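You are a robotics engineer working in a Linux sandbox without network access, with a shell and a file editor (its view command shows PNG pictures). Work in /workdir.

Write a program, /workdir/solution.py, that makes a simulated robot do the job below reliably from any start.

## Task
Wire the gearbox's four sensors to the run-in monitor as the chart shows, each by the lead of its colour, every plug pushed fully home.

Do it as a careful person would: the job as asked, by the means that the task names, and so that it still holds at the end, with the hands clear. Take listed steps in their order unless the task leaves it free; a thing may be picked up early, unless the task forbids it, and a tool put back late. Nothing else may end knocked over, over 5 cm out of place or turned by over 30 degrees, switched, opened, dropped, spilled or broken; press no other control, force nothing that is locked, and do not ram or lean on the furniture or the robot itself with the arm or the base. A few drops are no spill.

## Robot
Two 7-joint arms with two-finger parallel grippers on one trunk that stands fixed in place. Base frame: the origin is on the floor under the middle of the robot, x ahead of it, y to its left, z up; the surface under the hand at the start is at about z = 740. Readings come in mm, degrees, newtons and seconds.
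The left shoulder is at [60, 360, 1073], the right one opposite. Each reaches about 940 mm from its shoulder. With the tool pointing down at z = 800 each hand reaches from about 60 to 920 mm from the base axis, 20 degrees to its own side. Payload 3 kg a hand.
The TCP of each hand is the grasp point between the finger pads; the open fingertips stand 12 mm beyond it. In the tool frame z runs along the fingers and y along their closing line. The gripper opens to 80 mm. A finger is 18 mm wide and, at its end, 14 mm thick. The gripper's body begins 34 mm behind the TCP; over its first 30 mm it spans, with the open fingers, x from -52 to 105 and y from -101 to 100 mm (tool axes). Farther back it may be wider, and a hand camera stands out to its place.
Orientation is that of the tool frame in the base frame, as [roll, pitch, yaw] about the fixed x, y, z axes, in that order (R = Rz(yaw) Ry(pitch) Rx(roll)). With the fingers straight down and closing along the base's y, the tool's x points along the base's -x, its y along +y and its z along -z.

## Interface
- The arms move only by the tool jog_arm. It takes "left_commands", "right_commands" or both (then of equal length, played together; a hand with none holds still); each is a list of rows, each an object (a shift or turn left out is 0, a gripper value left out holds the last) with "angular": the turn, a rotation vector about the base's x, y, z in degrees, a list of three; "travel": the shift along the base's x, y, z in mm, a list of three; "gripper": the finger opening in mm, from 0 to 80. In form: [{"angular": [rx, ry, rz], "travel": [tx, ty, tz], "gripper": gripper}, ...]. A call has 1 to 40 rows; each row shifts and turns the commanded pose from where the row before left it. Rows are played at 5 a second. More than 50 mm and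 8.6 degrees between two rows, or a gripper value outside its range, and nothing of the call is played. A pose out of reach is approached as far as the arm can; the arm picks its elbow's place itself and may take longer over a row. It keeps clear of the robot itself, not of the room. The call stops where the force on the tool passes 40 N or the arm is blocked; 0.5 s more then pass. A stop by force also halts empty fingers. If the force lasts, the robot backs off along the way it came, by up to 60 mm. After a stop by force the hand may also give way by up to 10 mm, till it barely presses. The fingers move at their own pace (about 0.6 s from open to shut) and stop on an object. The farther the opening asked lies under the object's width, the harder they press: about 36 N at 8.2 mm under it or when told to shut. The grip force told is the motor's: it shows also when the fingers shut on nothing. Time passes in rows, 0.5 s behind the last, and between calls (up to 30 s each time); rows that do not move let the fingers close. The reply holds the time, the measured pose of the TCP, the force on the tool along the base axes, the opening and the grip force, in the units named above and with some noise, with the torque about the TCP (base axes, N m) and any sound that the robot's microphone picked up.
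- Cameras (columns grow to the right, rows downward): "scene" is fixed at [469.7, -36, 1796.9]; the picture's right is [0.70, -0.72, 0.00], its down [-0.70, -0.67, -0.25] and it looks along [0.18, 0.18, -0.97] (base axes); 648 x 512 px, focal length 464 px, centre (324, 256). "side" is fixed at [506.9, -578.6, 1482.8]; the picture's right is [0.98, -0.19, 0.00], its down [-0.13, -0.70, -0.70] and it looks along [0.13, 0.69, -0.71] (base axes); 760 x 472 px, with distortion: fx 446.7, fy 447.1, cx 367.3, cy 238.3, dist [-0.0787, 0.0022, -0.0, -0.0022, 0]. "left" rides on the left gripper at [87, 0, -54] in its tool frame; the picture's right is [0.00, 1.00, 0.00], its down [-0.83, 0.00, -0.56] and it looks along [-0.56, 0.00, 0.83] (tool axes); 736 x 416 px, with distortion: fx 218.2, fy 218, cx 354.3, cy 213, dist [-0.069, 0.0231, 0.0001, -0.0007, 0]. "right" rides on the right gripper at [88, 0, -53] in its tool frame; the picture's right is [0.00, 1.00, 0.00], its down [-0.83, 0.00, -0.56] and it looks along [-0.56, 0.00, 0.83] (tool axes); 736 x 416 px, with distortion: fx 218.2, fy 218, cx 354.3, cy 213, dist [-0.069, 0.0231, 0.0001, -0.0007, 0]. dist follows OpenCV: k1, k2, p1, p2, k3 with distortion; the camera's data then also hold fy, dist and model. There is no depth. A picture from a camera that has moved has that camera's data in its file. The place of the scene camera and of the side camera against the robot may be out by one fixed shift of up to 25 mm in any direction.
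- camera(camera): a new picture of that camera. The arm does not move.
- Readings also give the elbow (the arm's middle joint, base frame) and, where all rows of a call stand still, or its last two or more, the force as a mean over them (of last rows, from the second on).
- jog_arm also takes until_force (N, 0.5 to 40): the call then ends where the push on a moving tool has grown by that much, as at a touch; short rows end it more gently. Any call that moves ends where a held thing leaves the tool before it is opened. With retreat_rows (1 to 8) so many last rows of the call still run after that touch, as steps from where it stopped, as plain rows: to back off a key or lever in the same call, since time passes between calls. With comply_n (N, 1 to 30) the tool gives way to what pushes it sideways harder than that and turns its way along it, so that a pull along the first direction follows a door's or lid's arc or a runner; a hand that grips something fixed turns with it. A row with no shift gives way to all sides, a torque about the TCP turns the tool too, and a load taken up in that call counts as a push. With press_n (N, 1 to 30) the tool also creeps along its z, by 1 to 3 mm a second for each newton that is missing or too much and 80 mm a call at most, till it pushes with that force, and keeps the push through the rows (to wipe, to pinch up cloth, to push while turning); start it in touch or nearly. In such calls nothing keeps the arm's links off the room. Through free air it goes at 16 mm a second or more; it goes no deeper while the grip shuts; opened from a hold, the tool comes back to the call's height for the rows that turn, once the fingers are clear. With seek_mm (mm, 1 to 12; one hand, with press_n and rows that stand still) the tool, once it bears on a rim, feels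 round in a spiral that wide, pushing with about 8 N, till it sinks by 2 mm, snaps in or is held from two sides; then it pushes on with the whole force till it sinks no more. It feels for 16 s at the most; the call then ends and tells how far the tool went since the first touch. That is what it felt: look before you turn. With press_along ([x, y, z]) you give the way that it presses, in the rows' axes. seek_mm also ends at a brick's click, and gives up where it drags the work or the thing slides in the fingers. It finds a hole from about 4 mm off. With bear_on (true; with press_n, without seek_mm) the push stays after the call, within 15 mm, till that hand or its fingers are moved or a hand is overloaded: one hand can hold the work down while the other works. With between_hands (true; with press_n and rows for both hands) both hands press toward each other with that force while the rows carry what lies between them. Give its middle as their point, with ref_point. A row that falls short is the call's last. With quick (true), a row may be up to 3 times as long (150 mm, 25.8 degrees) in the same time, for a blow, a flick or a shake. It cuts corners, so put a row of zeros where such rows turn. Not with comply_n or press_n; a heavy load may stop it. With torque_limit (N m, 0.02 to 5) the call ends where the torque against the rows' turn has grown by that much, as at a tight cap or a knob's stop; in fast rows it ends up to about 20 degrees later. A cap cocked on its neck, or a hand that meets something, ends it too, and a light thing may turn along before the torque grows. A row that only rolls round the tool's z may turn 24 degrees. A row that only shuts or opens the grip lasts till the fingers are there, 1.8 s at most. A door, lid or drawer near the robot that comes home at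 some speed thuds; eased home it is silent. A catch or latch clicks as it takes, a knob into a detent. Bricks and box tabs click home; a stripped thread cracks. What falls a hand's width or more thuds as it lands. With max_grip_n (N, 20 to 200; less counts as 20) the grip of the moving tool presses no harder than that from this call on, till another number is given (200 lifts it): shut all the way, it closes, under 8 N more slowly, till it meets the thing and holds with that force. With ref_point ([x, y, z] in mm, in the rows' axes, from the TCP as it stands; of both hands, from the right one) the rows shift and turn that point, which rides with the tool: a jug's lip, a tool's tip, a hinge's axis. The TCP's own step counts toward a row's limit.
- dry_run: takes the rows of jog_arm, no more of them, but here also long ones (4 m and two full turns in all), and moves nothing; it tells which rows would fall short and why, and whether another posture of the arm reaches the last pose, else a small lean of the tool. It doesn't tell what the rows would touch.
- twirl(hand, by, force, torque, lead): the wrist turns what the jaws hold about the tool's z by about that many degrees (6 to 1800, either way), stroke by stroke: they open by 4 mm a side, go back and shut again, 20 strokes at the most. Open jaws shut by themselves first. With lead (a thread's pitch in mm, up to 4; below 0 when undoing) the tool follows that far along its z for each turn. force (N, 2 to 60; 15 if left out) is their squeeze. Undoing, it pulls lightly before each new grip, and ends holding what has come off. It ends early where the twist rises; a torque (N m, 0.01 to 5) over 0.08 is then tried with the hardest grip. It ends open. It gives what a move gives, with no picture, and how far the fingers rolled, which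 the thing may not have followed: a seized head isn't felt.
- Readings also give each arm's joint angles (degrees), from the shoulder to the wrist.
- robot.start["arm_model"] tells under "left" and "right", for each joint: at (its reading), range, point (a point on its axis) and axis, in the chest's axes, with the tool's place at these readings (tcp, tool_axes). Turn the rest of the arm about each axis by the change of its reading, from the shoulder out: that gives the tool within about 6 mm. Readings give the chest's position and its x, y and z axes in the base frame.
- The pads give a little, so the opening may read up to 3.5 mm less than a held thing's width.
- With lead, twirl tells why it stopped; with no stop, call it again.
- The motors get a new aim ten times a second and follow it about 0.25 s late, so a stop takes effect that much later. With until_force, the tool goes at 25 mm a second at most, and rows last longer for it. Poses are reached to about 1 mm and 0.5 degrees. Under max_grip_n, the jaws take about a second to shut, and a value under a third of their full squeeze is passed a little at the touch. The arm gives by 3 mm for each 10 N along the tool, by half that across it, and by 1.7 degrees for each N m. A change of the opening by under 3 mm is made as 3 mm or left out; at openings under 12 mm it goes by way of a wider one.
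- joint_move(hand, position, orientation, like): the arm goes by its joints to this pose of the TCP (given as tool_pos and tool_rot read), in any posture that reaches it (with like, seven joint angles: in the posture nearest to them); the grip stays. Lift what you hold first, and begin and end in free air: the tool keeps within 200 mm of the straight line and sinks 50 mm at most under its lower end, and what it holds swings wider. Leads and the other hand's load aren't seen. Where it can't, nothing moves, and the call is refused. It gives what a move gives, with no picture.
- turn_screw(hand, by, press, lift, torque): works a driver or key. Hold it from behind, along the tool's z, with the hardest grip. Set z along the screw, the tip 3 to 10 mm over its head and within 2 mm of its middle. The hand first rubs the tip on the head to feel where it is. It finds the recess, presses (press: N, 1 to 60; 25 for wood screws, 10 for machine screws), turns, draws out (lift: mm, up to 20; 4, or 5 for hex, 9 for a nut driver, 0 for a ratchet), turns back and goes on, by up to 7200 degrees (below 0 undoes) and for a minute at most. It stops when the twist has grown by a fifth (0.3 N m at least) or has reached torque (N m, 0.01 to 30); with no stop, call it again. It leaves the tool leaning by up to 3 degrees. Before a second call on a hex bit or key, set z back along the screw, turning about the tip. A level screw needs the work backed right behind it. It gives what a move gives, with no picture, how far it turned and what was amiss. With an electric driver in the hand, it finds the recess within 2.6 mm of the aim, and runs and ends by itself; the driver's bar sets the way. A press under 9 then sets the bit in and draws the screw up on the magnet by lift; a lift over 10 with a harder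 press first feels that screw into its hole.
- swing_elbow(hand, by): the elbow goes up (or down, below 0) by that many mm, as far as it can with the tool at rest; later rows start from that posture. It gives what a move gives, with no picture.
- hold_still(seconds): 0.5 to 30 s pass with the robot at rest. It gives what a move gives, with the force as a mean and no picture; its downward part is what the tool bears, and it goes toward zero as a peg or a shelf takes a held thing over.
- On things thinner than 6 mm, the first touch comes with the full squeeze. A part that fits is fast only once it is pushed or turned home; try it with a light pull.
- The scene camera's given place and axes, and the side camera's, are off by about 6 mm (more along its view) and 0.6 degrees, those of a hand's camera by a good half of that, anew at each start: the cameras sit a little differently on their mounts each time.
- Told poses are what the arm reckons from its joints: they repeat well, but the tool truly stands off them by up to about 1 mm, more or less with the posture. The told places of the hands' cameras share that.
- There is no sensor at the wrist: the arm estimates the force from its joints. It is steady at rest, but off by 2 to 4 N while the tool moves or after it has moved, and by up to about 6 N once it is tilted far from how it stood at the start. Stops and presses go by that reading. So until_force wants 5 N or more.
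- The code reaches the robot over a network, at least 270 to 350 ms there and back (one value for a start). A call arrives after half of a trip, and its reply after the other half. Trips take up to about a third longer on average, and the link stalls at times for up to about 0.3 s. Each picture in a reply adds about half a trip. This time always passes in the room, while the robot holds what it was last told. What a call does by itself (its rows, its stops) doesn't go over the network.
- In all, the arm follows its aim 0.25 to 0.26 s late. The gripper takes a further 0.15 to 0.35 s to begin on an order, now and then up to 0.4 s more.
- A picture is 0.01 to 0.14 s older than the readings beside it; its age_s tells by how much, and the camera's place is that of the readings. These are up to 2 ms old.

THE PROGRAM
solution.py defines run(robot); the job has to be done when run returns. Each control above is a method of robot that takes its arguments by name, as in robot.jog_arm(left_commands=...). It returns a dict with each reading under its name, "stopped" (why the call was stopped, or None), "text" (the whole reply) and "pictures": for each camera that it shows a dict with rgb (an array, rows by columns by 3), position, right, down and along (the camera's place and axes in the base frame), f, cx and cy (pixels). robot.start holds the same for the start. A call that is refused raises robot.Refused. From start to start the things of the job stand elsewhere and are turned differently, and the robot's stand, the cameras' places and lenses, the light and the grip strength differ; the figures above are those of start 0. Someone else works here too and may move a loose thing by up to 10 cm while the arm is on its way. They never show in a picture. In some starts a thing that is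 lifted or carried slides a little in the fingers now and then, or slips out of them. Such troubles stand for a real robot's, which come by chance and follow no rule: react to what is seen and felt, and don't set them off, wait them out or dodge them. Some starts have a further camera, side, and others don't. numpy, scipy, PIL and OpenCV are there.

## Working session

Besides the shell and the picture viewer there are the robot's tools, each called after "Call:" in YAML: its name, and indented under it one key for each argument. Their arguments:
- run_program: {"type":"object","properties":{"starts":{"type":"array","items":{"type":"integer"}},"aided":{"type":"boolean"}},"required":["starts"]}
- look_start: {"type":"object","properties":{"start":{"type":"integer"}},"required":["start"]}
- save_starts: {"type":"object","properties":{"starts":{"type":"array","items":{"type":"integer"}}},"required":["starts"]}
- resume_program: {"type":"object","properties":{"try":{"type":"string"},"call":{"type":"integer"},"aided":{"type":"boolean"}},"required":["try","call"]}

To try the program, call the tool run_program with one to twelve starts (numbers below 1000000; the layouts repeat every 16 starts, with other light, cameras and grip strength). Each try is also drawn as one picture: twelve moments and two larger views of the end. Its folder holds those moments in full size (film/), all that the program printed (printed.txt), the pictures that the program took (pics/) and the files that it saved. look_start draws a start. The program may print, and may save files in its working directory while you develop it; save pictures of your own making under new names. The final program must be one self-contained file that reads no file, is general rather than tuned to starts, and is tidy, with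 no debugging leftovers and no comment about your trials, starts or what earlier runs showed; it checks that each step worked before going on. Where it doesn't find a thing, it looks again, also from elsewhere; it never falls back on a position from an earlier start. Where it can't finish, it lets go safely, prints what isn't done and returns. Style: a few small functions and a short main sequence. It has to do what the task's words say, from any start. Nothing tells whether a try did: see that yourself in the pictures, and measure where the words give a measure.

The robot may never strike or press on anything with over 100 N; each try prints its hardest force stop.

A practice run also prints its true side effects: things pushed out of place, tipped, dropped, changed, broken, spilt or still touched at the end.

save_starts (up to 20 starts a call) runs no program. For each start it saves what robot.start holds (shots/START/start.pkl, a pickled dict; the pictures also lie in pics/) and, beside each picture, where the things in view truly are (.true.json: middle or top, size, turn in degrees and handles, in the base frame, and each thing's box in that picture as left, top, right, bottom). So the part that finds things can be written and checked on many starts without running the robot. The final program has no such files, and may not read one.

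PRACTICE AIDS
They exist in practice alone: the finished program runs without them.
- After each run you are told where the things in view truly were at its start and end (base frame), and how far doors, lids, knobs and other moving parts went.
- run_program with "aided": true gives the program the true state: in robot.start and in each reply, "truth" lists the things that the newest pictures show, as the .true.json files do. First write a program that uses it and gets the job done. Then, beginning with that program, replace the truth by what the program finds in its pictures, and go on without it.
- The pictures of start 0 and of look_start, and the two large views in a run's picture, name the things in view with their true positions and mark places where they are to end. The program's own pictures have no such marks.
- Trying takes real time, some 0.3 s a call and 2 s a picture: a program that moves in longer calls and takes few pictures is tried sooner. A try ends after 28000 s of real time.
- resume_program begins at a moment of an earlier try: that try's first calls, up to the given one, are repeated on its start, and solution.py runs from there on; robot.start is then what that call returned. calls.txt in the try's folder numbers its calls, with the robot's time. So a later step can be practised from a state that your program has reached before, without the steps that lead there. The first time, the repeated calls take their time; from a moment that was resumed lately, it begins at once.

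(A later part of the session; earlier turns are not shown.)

Call:
run_program:
  starts: [128,129,131,136,138,139,142,143,146,148,149,183]

```text
start 128: the program ran to its end; ended at 1133 s after 461 calls; force stops 5, the hardest at 43 N; side effects: none; picture: runs/069_start128/film.png
truly, at the start (base frame, mm): red lead middle [574.0, 76.0, 743.0]; red plug middle [614.0, 358.0, 747.0], turned -8.0 degrees; red plug middle [535.0, -205.0, 747.0], turned -8.0 degrees; blue lead middle [611.0, 174.0, 743.0]; blue plug middle [647.0, 457.0, 747.0], turned -7.0 degrees; blue plug middle [576.0, -108.0, 747.0], turned -7.0 degrees; yellow lead middle [493.0, 22.0, 743.0]; yellow plug middle [535.0, 304.0, 747.0], turned -8.0 degrees; yellow plug middle [451.0, -259.0, 747.0], turned -8.0 degrees; green lead middle [463.0, 125.0, 743.0]; green plug middle [496.0, 408.0, 747.0], turned -6.0 degrees; green plug middle [430.0, -158.0, 747.0], turned -6.0 degrees
truly, at the end (base frame, mm): red lead middle [577.0, 168.0, 762.0]; red plug middle [670.0, 390.0, 786.0], turned -89.0 degrees; red plug middle [670.0, -36.0, 786.0], turned 91.0 degrees; blue lead middle [558.0, 189.0, 760.0]; blue plug middle [670.0, 330.0, 786.0], turned -90.0 degrees; blue plug middle [670.0, 68.0, 786.0], turned 92.0 degrees; yellow lead middle [551.0, 88.0, 761.0]; yellow plug middle [670.0, 270.0, 786.0], turned -89.0 degrees; yellow plug middle [670.0, -88.0, 786.0], turned 90.0 degrees; green lead middle [531.0, 115.0, 756.0]; green plug middle [670.0, 210.0, 786.0], turned -89.0 degrees; green plug middle [670.0, 16.0, 786.0], turned 90.0 degrees
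All eight plugs are home.

start 129: the program ran to its end; ended at 1072 s after 430 calls; force stops 1, the hardest at 40 N; side effects: none; picture: runs/069_start129/film.png
truly, at the start (base frame, mm): red lead middle [645.0, 79.0, 743.0]; red plug middle [588.0, 357.0, 747.0], turned 19.0 degrees; red plug middle [671.0, -205.0, 747.0], turned 5.0 degrees; blue lead middle [608.0, 146.0, 743.0]; blue plug middle [641.0, 429.0, 747.0], turned -1.0 degrees; blue plug middle [574.0, -136.0, 747.0], turned -6.0 degrees; yellow lead middle [502.0, 7.0, 743.0]; yellow plug middle [526.0, 291.0, 747.0], turned -4.0 degrees; yellow plug middle [477.0, -277.0, 747.0], turned -5.0 degrees; green lead middle [489.0, 99.0, 743.0]; green plug middle [508.0, 384.0, 747.0], turned -3.0 degrees; green plug middle [469.0, -184.0, 747.0], turned -4.0 degrees
truly, at the end (base frame, mm): red lead middle [575.0, 125.0, 758.0]; red plug middle [670.0, 340.0, 786.0], turned -90.0 degrees; red plug middle [670.0, -86.0, 786.0], turned 91.0 degrees; blue lead middle [537.0, 166.0, 758.0]; blue plug middle [670.0, 280.0, 786.0], turned -90.0 degrees; blue plug middle [670.0, 18.0, 786.0], turned 91.0 degrees; yellow lead middle [552.0, 42.0, 759.0]; yellow plug middle [670.0, 220.0, 786.0], turned -90.0 degrees; yellow plug middle [670.0, -138.0, 785.0], turned 93.0 degrees; green lead middle [529.0, 72.0, 759.0]; green plug middle [670.0, 160.0, 786.0], turned -89.0 degrees; green plug middle [670.0, -34.0, 786.0], turned 92.0 degrees
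Trying again: the red plug for socket 3 of the monitor is not lying as it was seen
All eight plugs are home.

start 131: the program ran to its end; ended at 898 s after 377 calls; force stops 0; side effects: none; picture: runs/069_start131/film.png
truly, at the start (base frame, mm): red lead middle [662.0, -1.0, 743.0]; red plug middle [657.0, 284.0, 747.0], turned 2.0 degrees; red plug middle [668.0, -285.0, 747.0], turned 1.0 degrees; blue lead middle [564.0, 0.0, 743.0]; blue plug middle [608.0, 281.0, 747.0], turned -8.0 degrees; blue plug middle [521.0, -281.0, 747.0], turned -8.0 degrees; yellow lead middle [514.0, 6.0, 743.0]; yellow plug middle [622.0, 261.0, 748.0], turned -43.0 degrees; yellow plug middle [455.0, -272.0, 747.0], turned -11.0 degrees; green lead middle [558.0, 181.0, 743.0]; green plug middle [581.0, 465.0, 747.0], turned -4.0 degrees; green plug middle [535.0, -103.0, 747.0], turned -4.0 degrees
truly, at the end (base frame, mm): red lead middle [624.0, 125.0, 763.0]; red plug middle [720.0, 340.0, 786.0], turned -88.0 degrees; red plug middle [720.0, -86.0, 786.0], turned 90.0 degrees; blue lead middle [629.0, 137.0, 787.0]; blue plug middle [720.0, 280.0, 786.0], turned -90.0 degrees; blue plug middle [720.0, 18.0, 785.0], turned 93.0 degrees; yellow lead middle [608.0, 42.0, 761.0]; yellow plug middle [720.0, 220.0, 786.0], turned -89.0 degrees; yellow plug middle [720.0, -138.0, 786.0], turned 91.0 degrees; green lead middle [582.0, 81.0, 758.0]; green plug middle [720.0, 160.0, 786.0], turned -89.0 degrees; green plug middle [720.0, -34.0, 786.0], turned 90.0 degrees
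All eight plugs are home.

start 136: the program ran to its end; ended at 1093 s after 478 calls; force stops 0; side effects: none; picture: runs/069_start136/film.png
truly, at the start (base frame, mm): red lead middle [548.0, -101.0, 743.0]; red plug middle [503.0, 178.0, 747.0], turned 7.0 degrees; red plug middle [603.0, -379.0, 747.0], turned 10.0 degrees; blue lead middle [524.0, 45.0, 743.0]; blue plug middle [536.0, 326.0, 747.0], turned -3.0 degrees; blue plug middle [512.0, -232.0, 747.0], turned 13.0 degrees; yellow lead middle [345.0, -82.0, 743.0]; yellow plug middle [310.0, 190.0, 747.0], turned -5.0 degrees; yellow plug middle [402.0, -355.0, 747.0], turned 8.0 degrees; green lead middle [331.0, -14.0, 743.0]; green plug middle [352.0, 270.0, 747.0], turned -4.0 degrees; green plug middle [304.0, -297.0, 747.0], turned -5.0 degrees
truly, at the end (base frame, mm): red lead middle [476.0, 23.0, 761.0]; red plug middle [570.0, 240.0, 786.0], turned -90.0 degrees; red plug middle [570.0, -186.0, 786.0], turned -92.0 degrees; blue lead middle [442.0, 63.0, 757.0]; blue plug middle [570.0, 180.0, 786.0], turned -90.0 degrees; blue plug middle [570.0, -82.0, 786.0], turned 90.0 degrees; yellow lead middle [453.0, -54.0, 759.0]; yellow plug middle [570.0, 120.0, 786.0], turned -89.0 degrees; yellow plug middle [570.0, -238.0, 786.0], turned 91.0 degrees; green lead middle [429.0, -37.0, 759.0]; green plug middle [570.0, 60.0, 786.0], turned -88.0 degrees; green plug middle [570.0, -134.0, 786.0], turned 90.0 degrees
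Trying again: the right arm cannot reach its goal
Trying again: the left arm stopped in row 3 (left hand): the held thing left the tool; the commanded pose is now the measured one
Trying again: the left arm cannot reach its goal
All eight plugs are home.

start 138: the program ran to its end; ended at 959 s after 399 calls; force stops 0; side effects: none; picture: runs/069_start138/film.png
truly, at the start (base frame, mm): red lead middle [654.0, 83.0, 743.0]; red plug middle [612.0, 364.0, 747.0], turned 9.0 degrees; red plug middle [696.0, -199.0, 747.0], turned 9.0 degrees; blue lead middle [593.0, 207.0, 743.0]; blue plug middle [581.0, 492.0, 747.0], turned 3.0 degrees; blue plug middle [604.0, -77.0, 747.0], turned 3.0 degrees; yellow lead middle [507.0, 17.0, 743.0]; yellow plug middle [520.0, 301.0, 747.0], turned -2.0 degrees; yellow plug middle [495.0, -268.0, 747.0], turned -2.0 degrees; green lead middle [470.0, 115.0, 743.0]; green plug middle [415.0, 394.0, 747.0], turned 12.0 degrees; green plug middle [527.0, -163.0, 747.0], turned 9.0 degrees
truly, at the end (base frame, mm): red lead middle [581.0, 173.0, 759.0]; red plug middle [670.0, 390.0, 786.0], turned -89.0 degrees; red plug middle [670.0, -36.0, 786.0], turned 90.0 degrees; blue lead middle [535.0, 203.0, 756.0]; blue plug middle [670.0, 330.0, 786.0], turned -88.0 degrees; blue plug middle [670.0, 68.0, 786.0], turned 91.0 degrees; yellow lead middle [555.0, 98.0, 758.0]; yellow plug middle [670.0, 270.0, 786.0], turned -90.0 degrees; yellow plug middle [670.0, -88.0, 786.0], turned 90.0 degrees; green lead middle [539.0, 129.0, 759.0]; green plug middle [670.0, 210.0, 786.0], turned -90.0 degrees; green plug middle [670.0, 16.0, 786.0], turned 90.0 degrees
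All eight plugs are home.

start 139: the program ran to its end; ended at 941 s after 376 calls; force stops 0; side effects: none; picture: runs/069_start139/film.png
truly, at the start (base frame, mm): red lead middle [581.0, 63.0, 743.0]; red plug middle [584.0, 348.0, 747.0], turned 0.0 degrees; red plug middle [578.0, -221.0, 747.0], turned 0.0 degrees; blue lead middle [480.0, 27.0, 743.0]; blue plug middle [539.0, 303.0, 747.0], turned -7.0 degrees; blue plug middle [439.0, -254.0, 747.0], turned -11.0 degrees; yellow lead middle [495.0, 95.0, 743.0]; yellow plug middle [483.0, 377.0, 747.0], turned 3.0 degrees; yellow plug middle [506.0, -187.0, 747.0], turned 2.0 degrees; green lead middle [361.0, 40.0, 743.0]; green plug middle [366.0, 324.0, 747.0], turned -1.0 degrees; green plug middle [356.0, -245.0, 747.0], turned -1.0 degrees
truly, at the end (base frame, mm): red lead middle [524.0, 126.0, 762.0]; red plug middle [620.0, 340.0, 786.0], turned -90.0 degrees; red plug middle [620.0, -86.0, 785.0], turned 93.0 degrees; blue lead middle [502.0, 113.0, 758.0]; blue plug middle [620.0, 280.0, 786.0], turned -88.0 degrees; blue plug middle [620.0, 18.0, 786.0], turned 90.0 degrees; yellow lead middle [506.0, 60.0, 758.0]; yellow plug middle [620.0, 220.0, 786.0], turned -90.0 degrees; yellow plug middle [620.0, -138.0, 786.0], turned 90.0 degrees; green lead middle [480.0, 73.0, 759.0]; green plug middle [620.0, 160.0, 786.0], turned -90.0 degrees; green plug middle [620.0, -34.0, 786.0], turned 89.0 degrees
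All eight plugs are home.

start 142: the program ran to its end; ended at 928 s after 376 calls; force stops 0; side effects: none; picture: runs/069_start142/film.png
truly, at the start (base frame, mm): red lead middle [701.0, -26.0, 743.0]; red plug middle [738.0, 257.0, 747.0], turned -7.0 degrees; red plug middle [665.0, -308.0, 747.0], turned -7.0 degrees; blue lead middle [609.0, -48.0, 743.0]; blue plug middle [551.0, 220.0, 747.0], turned 38.0 degrees; blue plug middle [575.0, -327.0, 747.0], turned -9.0 degrees; yellow lead middle [664.0, 99.0, 743.0]; yellow plug middle [690.0, 383.0, 747.0], turned -2.0 degrees; yellow plug middle [635.0, -185.0, 747.0], turned -5.0 degrees; green lead middle [597.0, 126.0, 743.0]; green plug middle [624.0, 409.0, 747.0], turned -5.0 degrees; green plug middle [571.0, -158.0, 747.0], turned -5.0 degrees
truly, at the end (base frame, mm): red lead middle [690.0, 59.0, 758.0]; red plug middle [770.0, 290.0, 786.0], turned -90.0 degrees; red plug middle [770.0, -136.0, 786.0], turned 90.0 degrees; blue lead middle [645.0, 67.0, 759.0]; blue plug middle [770.0, 230.0, 786.0], turned -90.0 degrees; blue plug middle [770.0, -32.0, 786.0], turned 92.0 degrees; yellow lead middle [683.0, 29.0, 760.0]; yellow plug middle [770.0, 170.0, 786.0], turned -89.0 degrees; yellow plug middle [770.0, -188.0, 786.0], turned -92.0 degrees; green lead middle [638.0, 38.0, 759.0]; green plug middle [770.0, 110.0, 786.0], turned -90.0 degrees; green plug middle [770.0, -84.0, 786.0], turned 91.0 degrees
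All eight plugs are home.

start 143: the program ran to its end; ended at 990 s after 401 calls; force stops 0; side effects: none; picture: runs/069_start143/film.png
truly, at the start (base frame, mm): red lead middle [582.0, 16.0, 743.0]; red plug middle [583.0, 299.0, 747.0], turned 12.0 degrees; red plug middle [574.0, -268.0, 747.0], turned 0.0 degrees; blue lead middle [504.0, -31.0, 743.0]; blue plug middle [578.0, 222.0, 747.0], turned -32.0 degrees; blue plug middle [502.0, -307.0, 747.0], turned 1.0 degrees; yellow lead middle [498.0, 89.0, 743.0]; yellow plug middle [518.0, 368.0, 747.0], turned -7.0 degrees; yellow plug middle [471.0, -187.0, 747.0], turned 6.0 degrees; green lead middle [417.0, 67.0, 743.0]; green plug middle [412.0, 352.0, 747.0], turned 1.0 degrees; green plug middle [422.0, -218.0, 747.0], turned 1.0 degrees
truly, at the end (base frame, mm): red lead middle [526.0, 75.0, 758.0]; red plug middle [620.0, 290.0, 786.0], turned -89.0 degrees; red plug middle [620.0, -136.0, 786.0], turned 91.0 degrees; blue lead middle [544.0, 91.0, 757.0]; blue plug middle [620.0, 230.0, 786.0], turned -89.0 degrees; blue plug middle [620.0, -32.0, 786.0], turned 92.0 degrees; yellow lead middle [517.0, 22.0, 761.0]; yellow plug middle [620.0, 170.0, 786.0], turned -89.0 degrees; yellow plug middle [620.0, -188.0, 786.0], turned -93.0 degrees; green lead middle [479.0, 13.0, 758.0]; green plug middle [620.0, 110.0, 786.0], turned -89.0 degrees; green plug middle [620.0, -84.0, 786.0], turned 91.0 degrees
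All eight plugs are home.

start 146: the program ran to its end; ended at 1069 s after 445 calls; force stops 0; side effects: none; picture: runs/069_start146/film.png
truly, at the start (base frame, mm): red lead middle [558.0, -93.0, 743.0]; red plug middle [555.0, 189.0, 747.0], turned -1.0 degrees; red plug middle [560.0, -376.0, 747.0], turned 1.0 degrees; blue lead middle [619.0, -8.0, 743.0]; blue plug middle [603.0, 276.0, 747.0], turned 4.0 degrees; blue plug middle [634.0, -293.0, 747.0], turned 4.0 degrees; yellow lead middle [567.0, 86.0, 743.0]; yellow plug middle [597.0, 366.0, 747.0], turned -5.0 degrees; yellow plug middle [528.0, -191.0, 747.0], turned 0.0 degrees; green lead middle [453.0, -119.0, 743.0]; green plug middle [445.0, 166.0, 747.0], turned 2.0 degrees; green plug middle [462.0, -403.0, 747.0], turned 2.0 degrees
truly, at the end (base frame, mm): red lead middle [576.0, 27.0, 757.0]; red plug middle [670.0, 240.0, 786.0], turned -88.0 degrees; red plug middle [669.0, -186.0, 785.0], turned 95.0 degrees; blue lead middle [549.0, 17.0, 760.0]; blue plug middle [670.0, 180.0, 786.0], turned -90.0 degrees; blue plug middle [670.0, -82.0, 786.0], turned 90.0 degrees; yellow lead middle [550.0, -56.0, 759.0]; yellow plug middle [670.0, 120.0, 786.0], turned -89.0 degrees; yellow plug middle [670.0, -238.0, 786.0], turned 90.0 degrees; green lead middle [529.0, -30.0, 759.0]; green plug middle [670.0, 60.0, 786.0], turned -89.0 degrees; green plug middle [670.0, -134.0, 785.0], turned 94.0 degrees
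All eight plugs are home.

start 148: the program ran to its end; ended at 1059 s after 442 calls; force stops 1, the hardest at 41 N; side effects: none; picture: runs/069_start148/film.png
truly, at the start (base frame, mm): red lead middle [480.0, -106.0, 743.0]; red plug middle [450.0, 177.0, 747.0], turned 6.0 degrees; red plug middle [509.0, -389.0, 747.0], turned 6.0 degrees; blue lead middle [561.0, -22.0, 743.0]; blue plug middle [521.0, 246.0, 747.0], turned -6.0 degrees; blue plug middle [544.0, -285.0, 747.0], turned -24.0 degrees; yellow lead middle [547.0, 101.0, 743.0]; yellow plug middle [581.0, 383.0, 747.0], turned -7.0 degrees; yellow plug middle [508.0, -181.0, 747.0], turned -7.0 degrees; green lead middle [428.0, -7.0, 743.0]; green plug middle [425.0, 278.0, 747.0], turned 1.0 degrees; green plug middle [431.0, -291.0, 747.0], turned 1.0 degrees
truly, at the end (base frame, mm): red lead middle [519.0, 26.0, 765.0]; red plug middle [620.0, 240.0, 786.0], turned -90.0 degrees; red plug middle [620.0, -186.0, 786.0], turned 90.0 degrees; blue lead middle [498.0, 56.0, 761.0]; blue plug middle [620.0, 180.0, 786.0], turned -90.0 degrees; blue plug middle [620.0, -82.0, 786.0], turned 90.0 degrees; yellow lead middle [512.0, -41.0, 758.0]; yellow plug middle [620.0, 120.0, 786.0], turned -89.0 degrees; yellow plug middle [620.0, -238.0, 786.0], turned -90.0 degrees; green lead middle [482.0, -20.0, 758.0]; green plug middle [620.0, 60.0, 786.0], turned -88.0 degrees; green plug middle [620.0, -134.0, 786.0], turned 90.0 degrees
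All eight plugs are home.

start 149: the program ran to its end; ended at 1211 s after 496 calls; force stops 1, the hardest at 41 N; side effects: none; picture: runs/069_start149/film.png
truly, at the start (base frame, mm): red lead middle [680.0, 25.0, 743.0]; red plug middle [664.0, 309.0, 747.0], turned 3.0 degrees; red plug middle [694.0, -259.0, 747.0], turned 3.0 degrees; blue lead middle [633.0, 37.0, 743.0]; blue plug middle [629.0, 319.0, 747.0], turned -1.0 degrees; blue plug middle [632.0, -246.0, 747.0], turned 0.0 degrees; yellow lead middle [584.0, 35.0, 743.0]; yellow plug middle [577.0, 320.0, 747.0], turned 2.0 degrees; yellow plug middle [591.0, -250.0, 747.0], turned 2.0 degrees; green lead middle [647.0, 182.0, 744.0]; green plug middle [680.0, 460.0, 747.0], turned -9.0 degrees; green plug middle [602.0, -95.0, 747.0], turned -7.0 degrees
truly, at the end (base frame, mm): red lead middle [651.0, 114.0, 763.0]; red plug middle [720.0, 340.0, 786.0], turned -91.0 degrees; red plug middle [720.0, -86.0, 786.0], turned 90.0 degrees; blue lead middle [646.0, 82.0, 761.0]; blue plug middle [720.0, 280.0, 786.0], turned 90.0 degrees; blue plug middle [720.0, 18.0, 786.0], turned 90.0 degrees; yellow lead middle [604.0, 49.0, 762.0]; yellow plug middle [720.0, 220.0, 786.0], turned 89.0 degrees; yellow plug middle [720.0, -138.0, 786.0], turned 90.0 degrees; green lead middle [648.0, 151.0, 763.0]; green plug middle [720.0, 160.0, 786.0], turned -87.0 degrees; green plug middle [720.0, -34.0, 785.0], turned -94.0 degrees
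Trying again: the left arm stopped in row 3 (left hand): the force on the tool changed by as much as was asked; the commanded pose now lies on the row's line, as far along as the tool got
Trying again: the right fingers do not get down to their grasp
All eight plugs are home.

start 183: the program ran to its end; ended at 1350 s after 531 calls; force stops 11, the hardest at 46 N; side effects: none; picture: runs/069_start183/film.png
truly, at the start (base frame, mm): red lead middle [774.0, 85.0, 743.0]; red plug middle [752.0, 369.0, 747.0], turned 5.0 degrees; red plug middle [795.0, -199.0, 747.0], turned 5.0 degrees; blue lead middle [683.0, 98.0, 743.0]; blue plug middle [725.0, 376.0, 747.0], turned -10.0 degrees; blue plug middle [663.0, -185.0, 747.0], turned -5.0 degrees; yellow lead middle [694.0, 253.0, 743.0]; yellow plug middle [632.0, 530.0, 747.0], turned 13.0 degrees; yellow plug middle [757.0, -25.0, 747.0], turned 13.0 degrees; green lead middle [552.0, 232.0, 743.0]; green plug middle [495.0, 511.0, 747.0], turned 12.0 degrees; green plug middle [610.0, -46.0, 747.0], turned 12.0 degrees
truly, at the end (base frame, mm): red lead middle [680.0, 223.0, 759.0]; red plug middle [770.0, 440.0, 786.0], turned -90.0 degrees; red plug middle [770.0, 14.0, 786.0], turned 90.0 degrees; blue lead middle [655.0, 223.0, 758.0]; blue plug middle [770.0, 380.0, 786.0], turned -90.0 degrees; blue plug middle [770.0, 118.0, 786.0], turned 90.0 degrees; yellow lead middle [661.0, 159.0, 756.0]; yellow plug middle [770.0, 320.0, 786.0], turned -90.0 degrees; yellow plug middle [770.0, -38.0, 786.0], turned 90.0 degrees; green lead middle [674.0, 226.0, 764.0]; green plug middle [770.0, 260.0, 786.0], turned -90.0 degrees; green plug middle [770.0, 66.0, 786.0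], turned 90.0 degrees
Trying again: a loose plug is not seen
All eight plugs are home.
```

View /workdir/runs/069_start136/film.png

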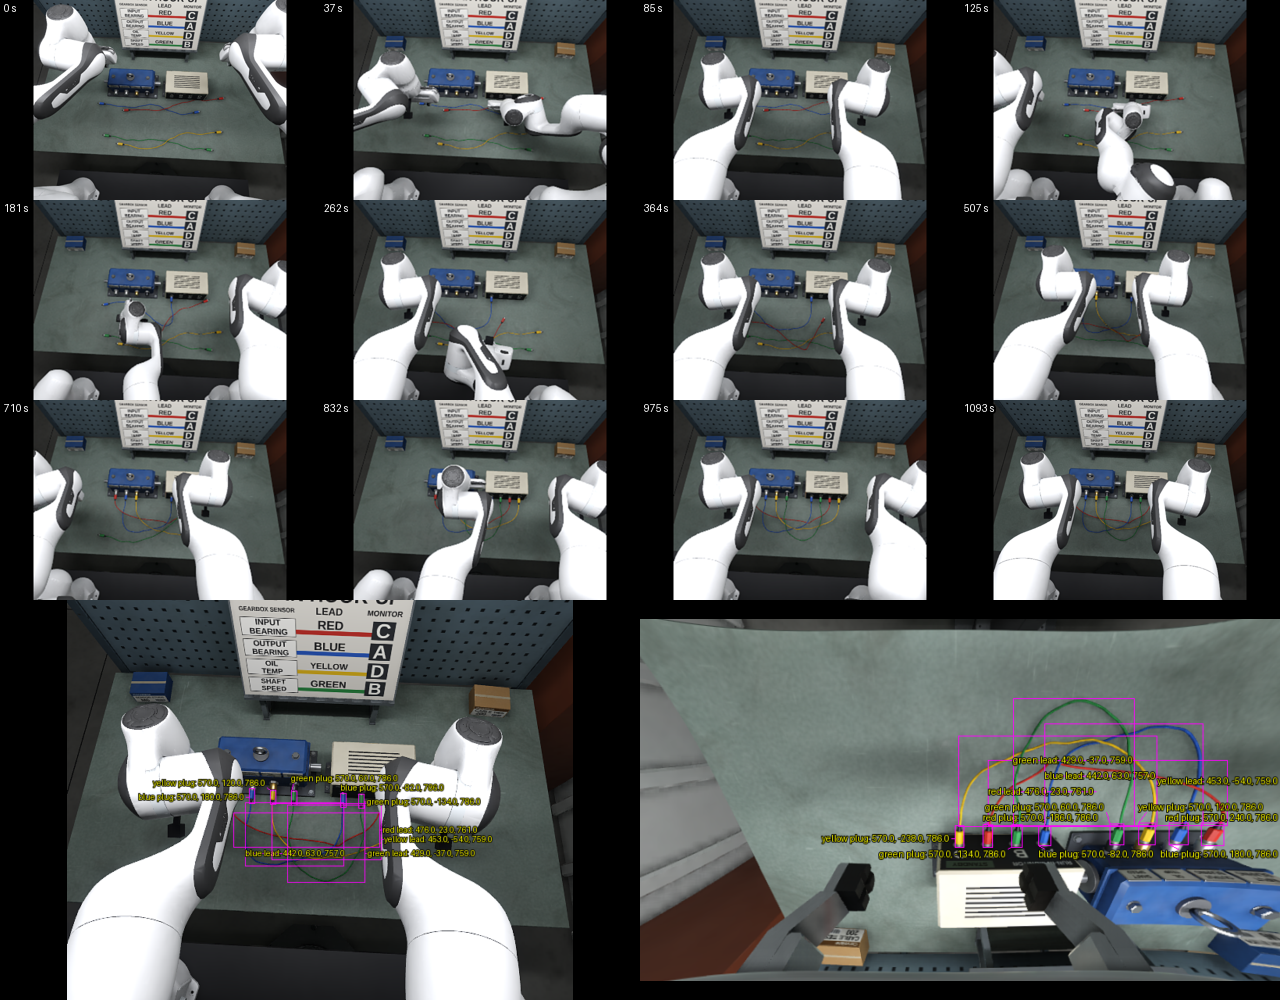

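```bash
cd /workdir; cmp solution.py dev/final_v4.py && echo same; ls runs/069_start136 runs/069_start136/film; ls runs/069_start136/pics | tail -8; grep -il "thud" runs/069_*/*.txt
```

```text
same
runs/069_start136:
calls.txt
film
film.png
pics
printed.txt
solution.py

runs/069_start136/film:
00_0s.png
01_37s.png
02_85s.png
03_125s.png
04_181s.png
05_262s.png
06_364s.png
07_507s.png
08_710s.png
09_832s.png
10_975s.png
11_1093s.png
474_left.json
474_left.png
475_right.json
475_right.png
528_left.json
528_left.png
533_right.json
533_right.png
```

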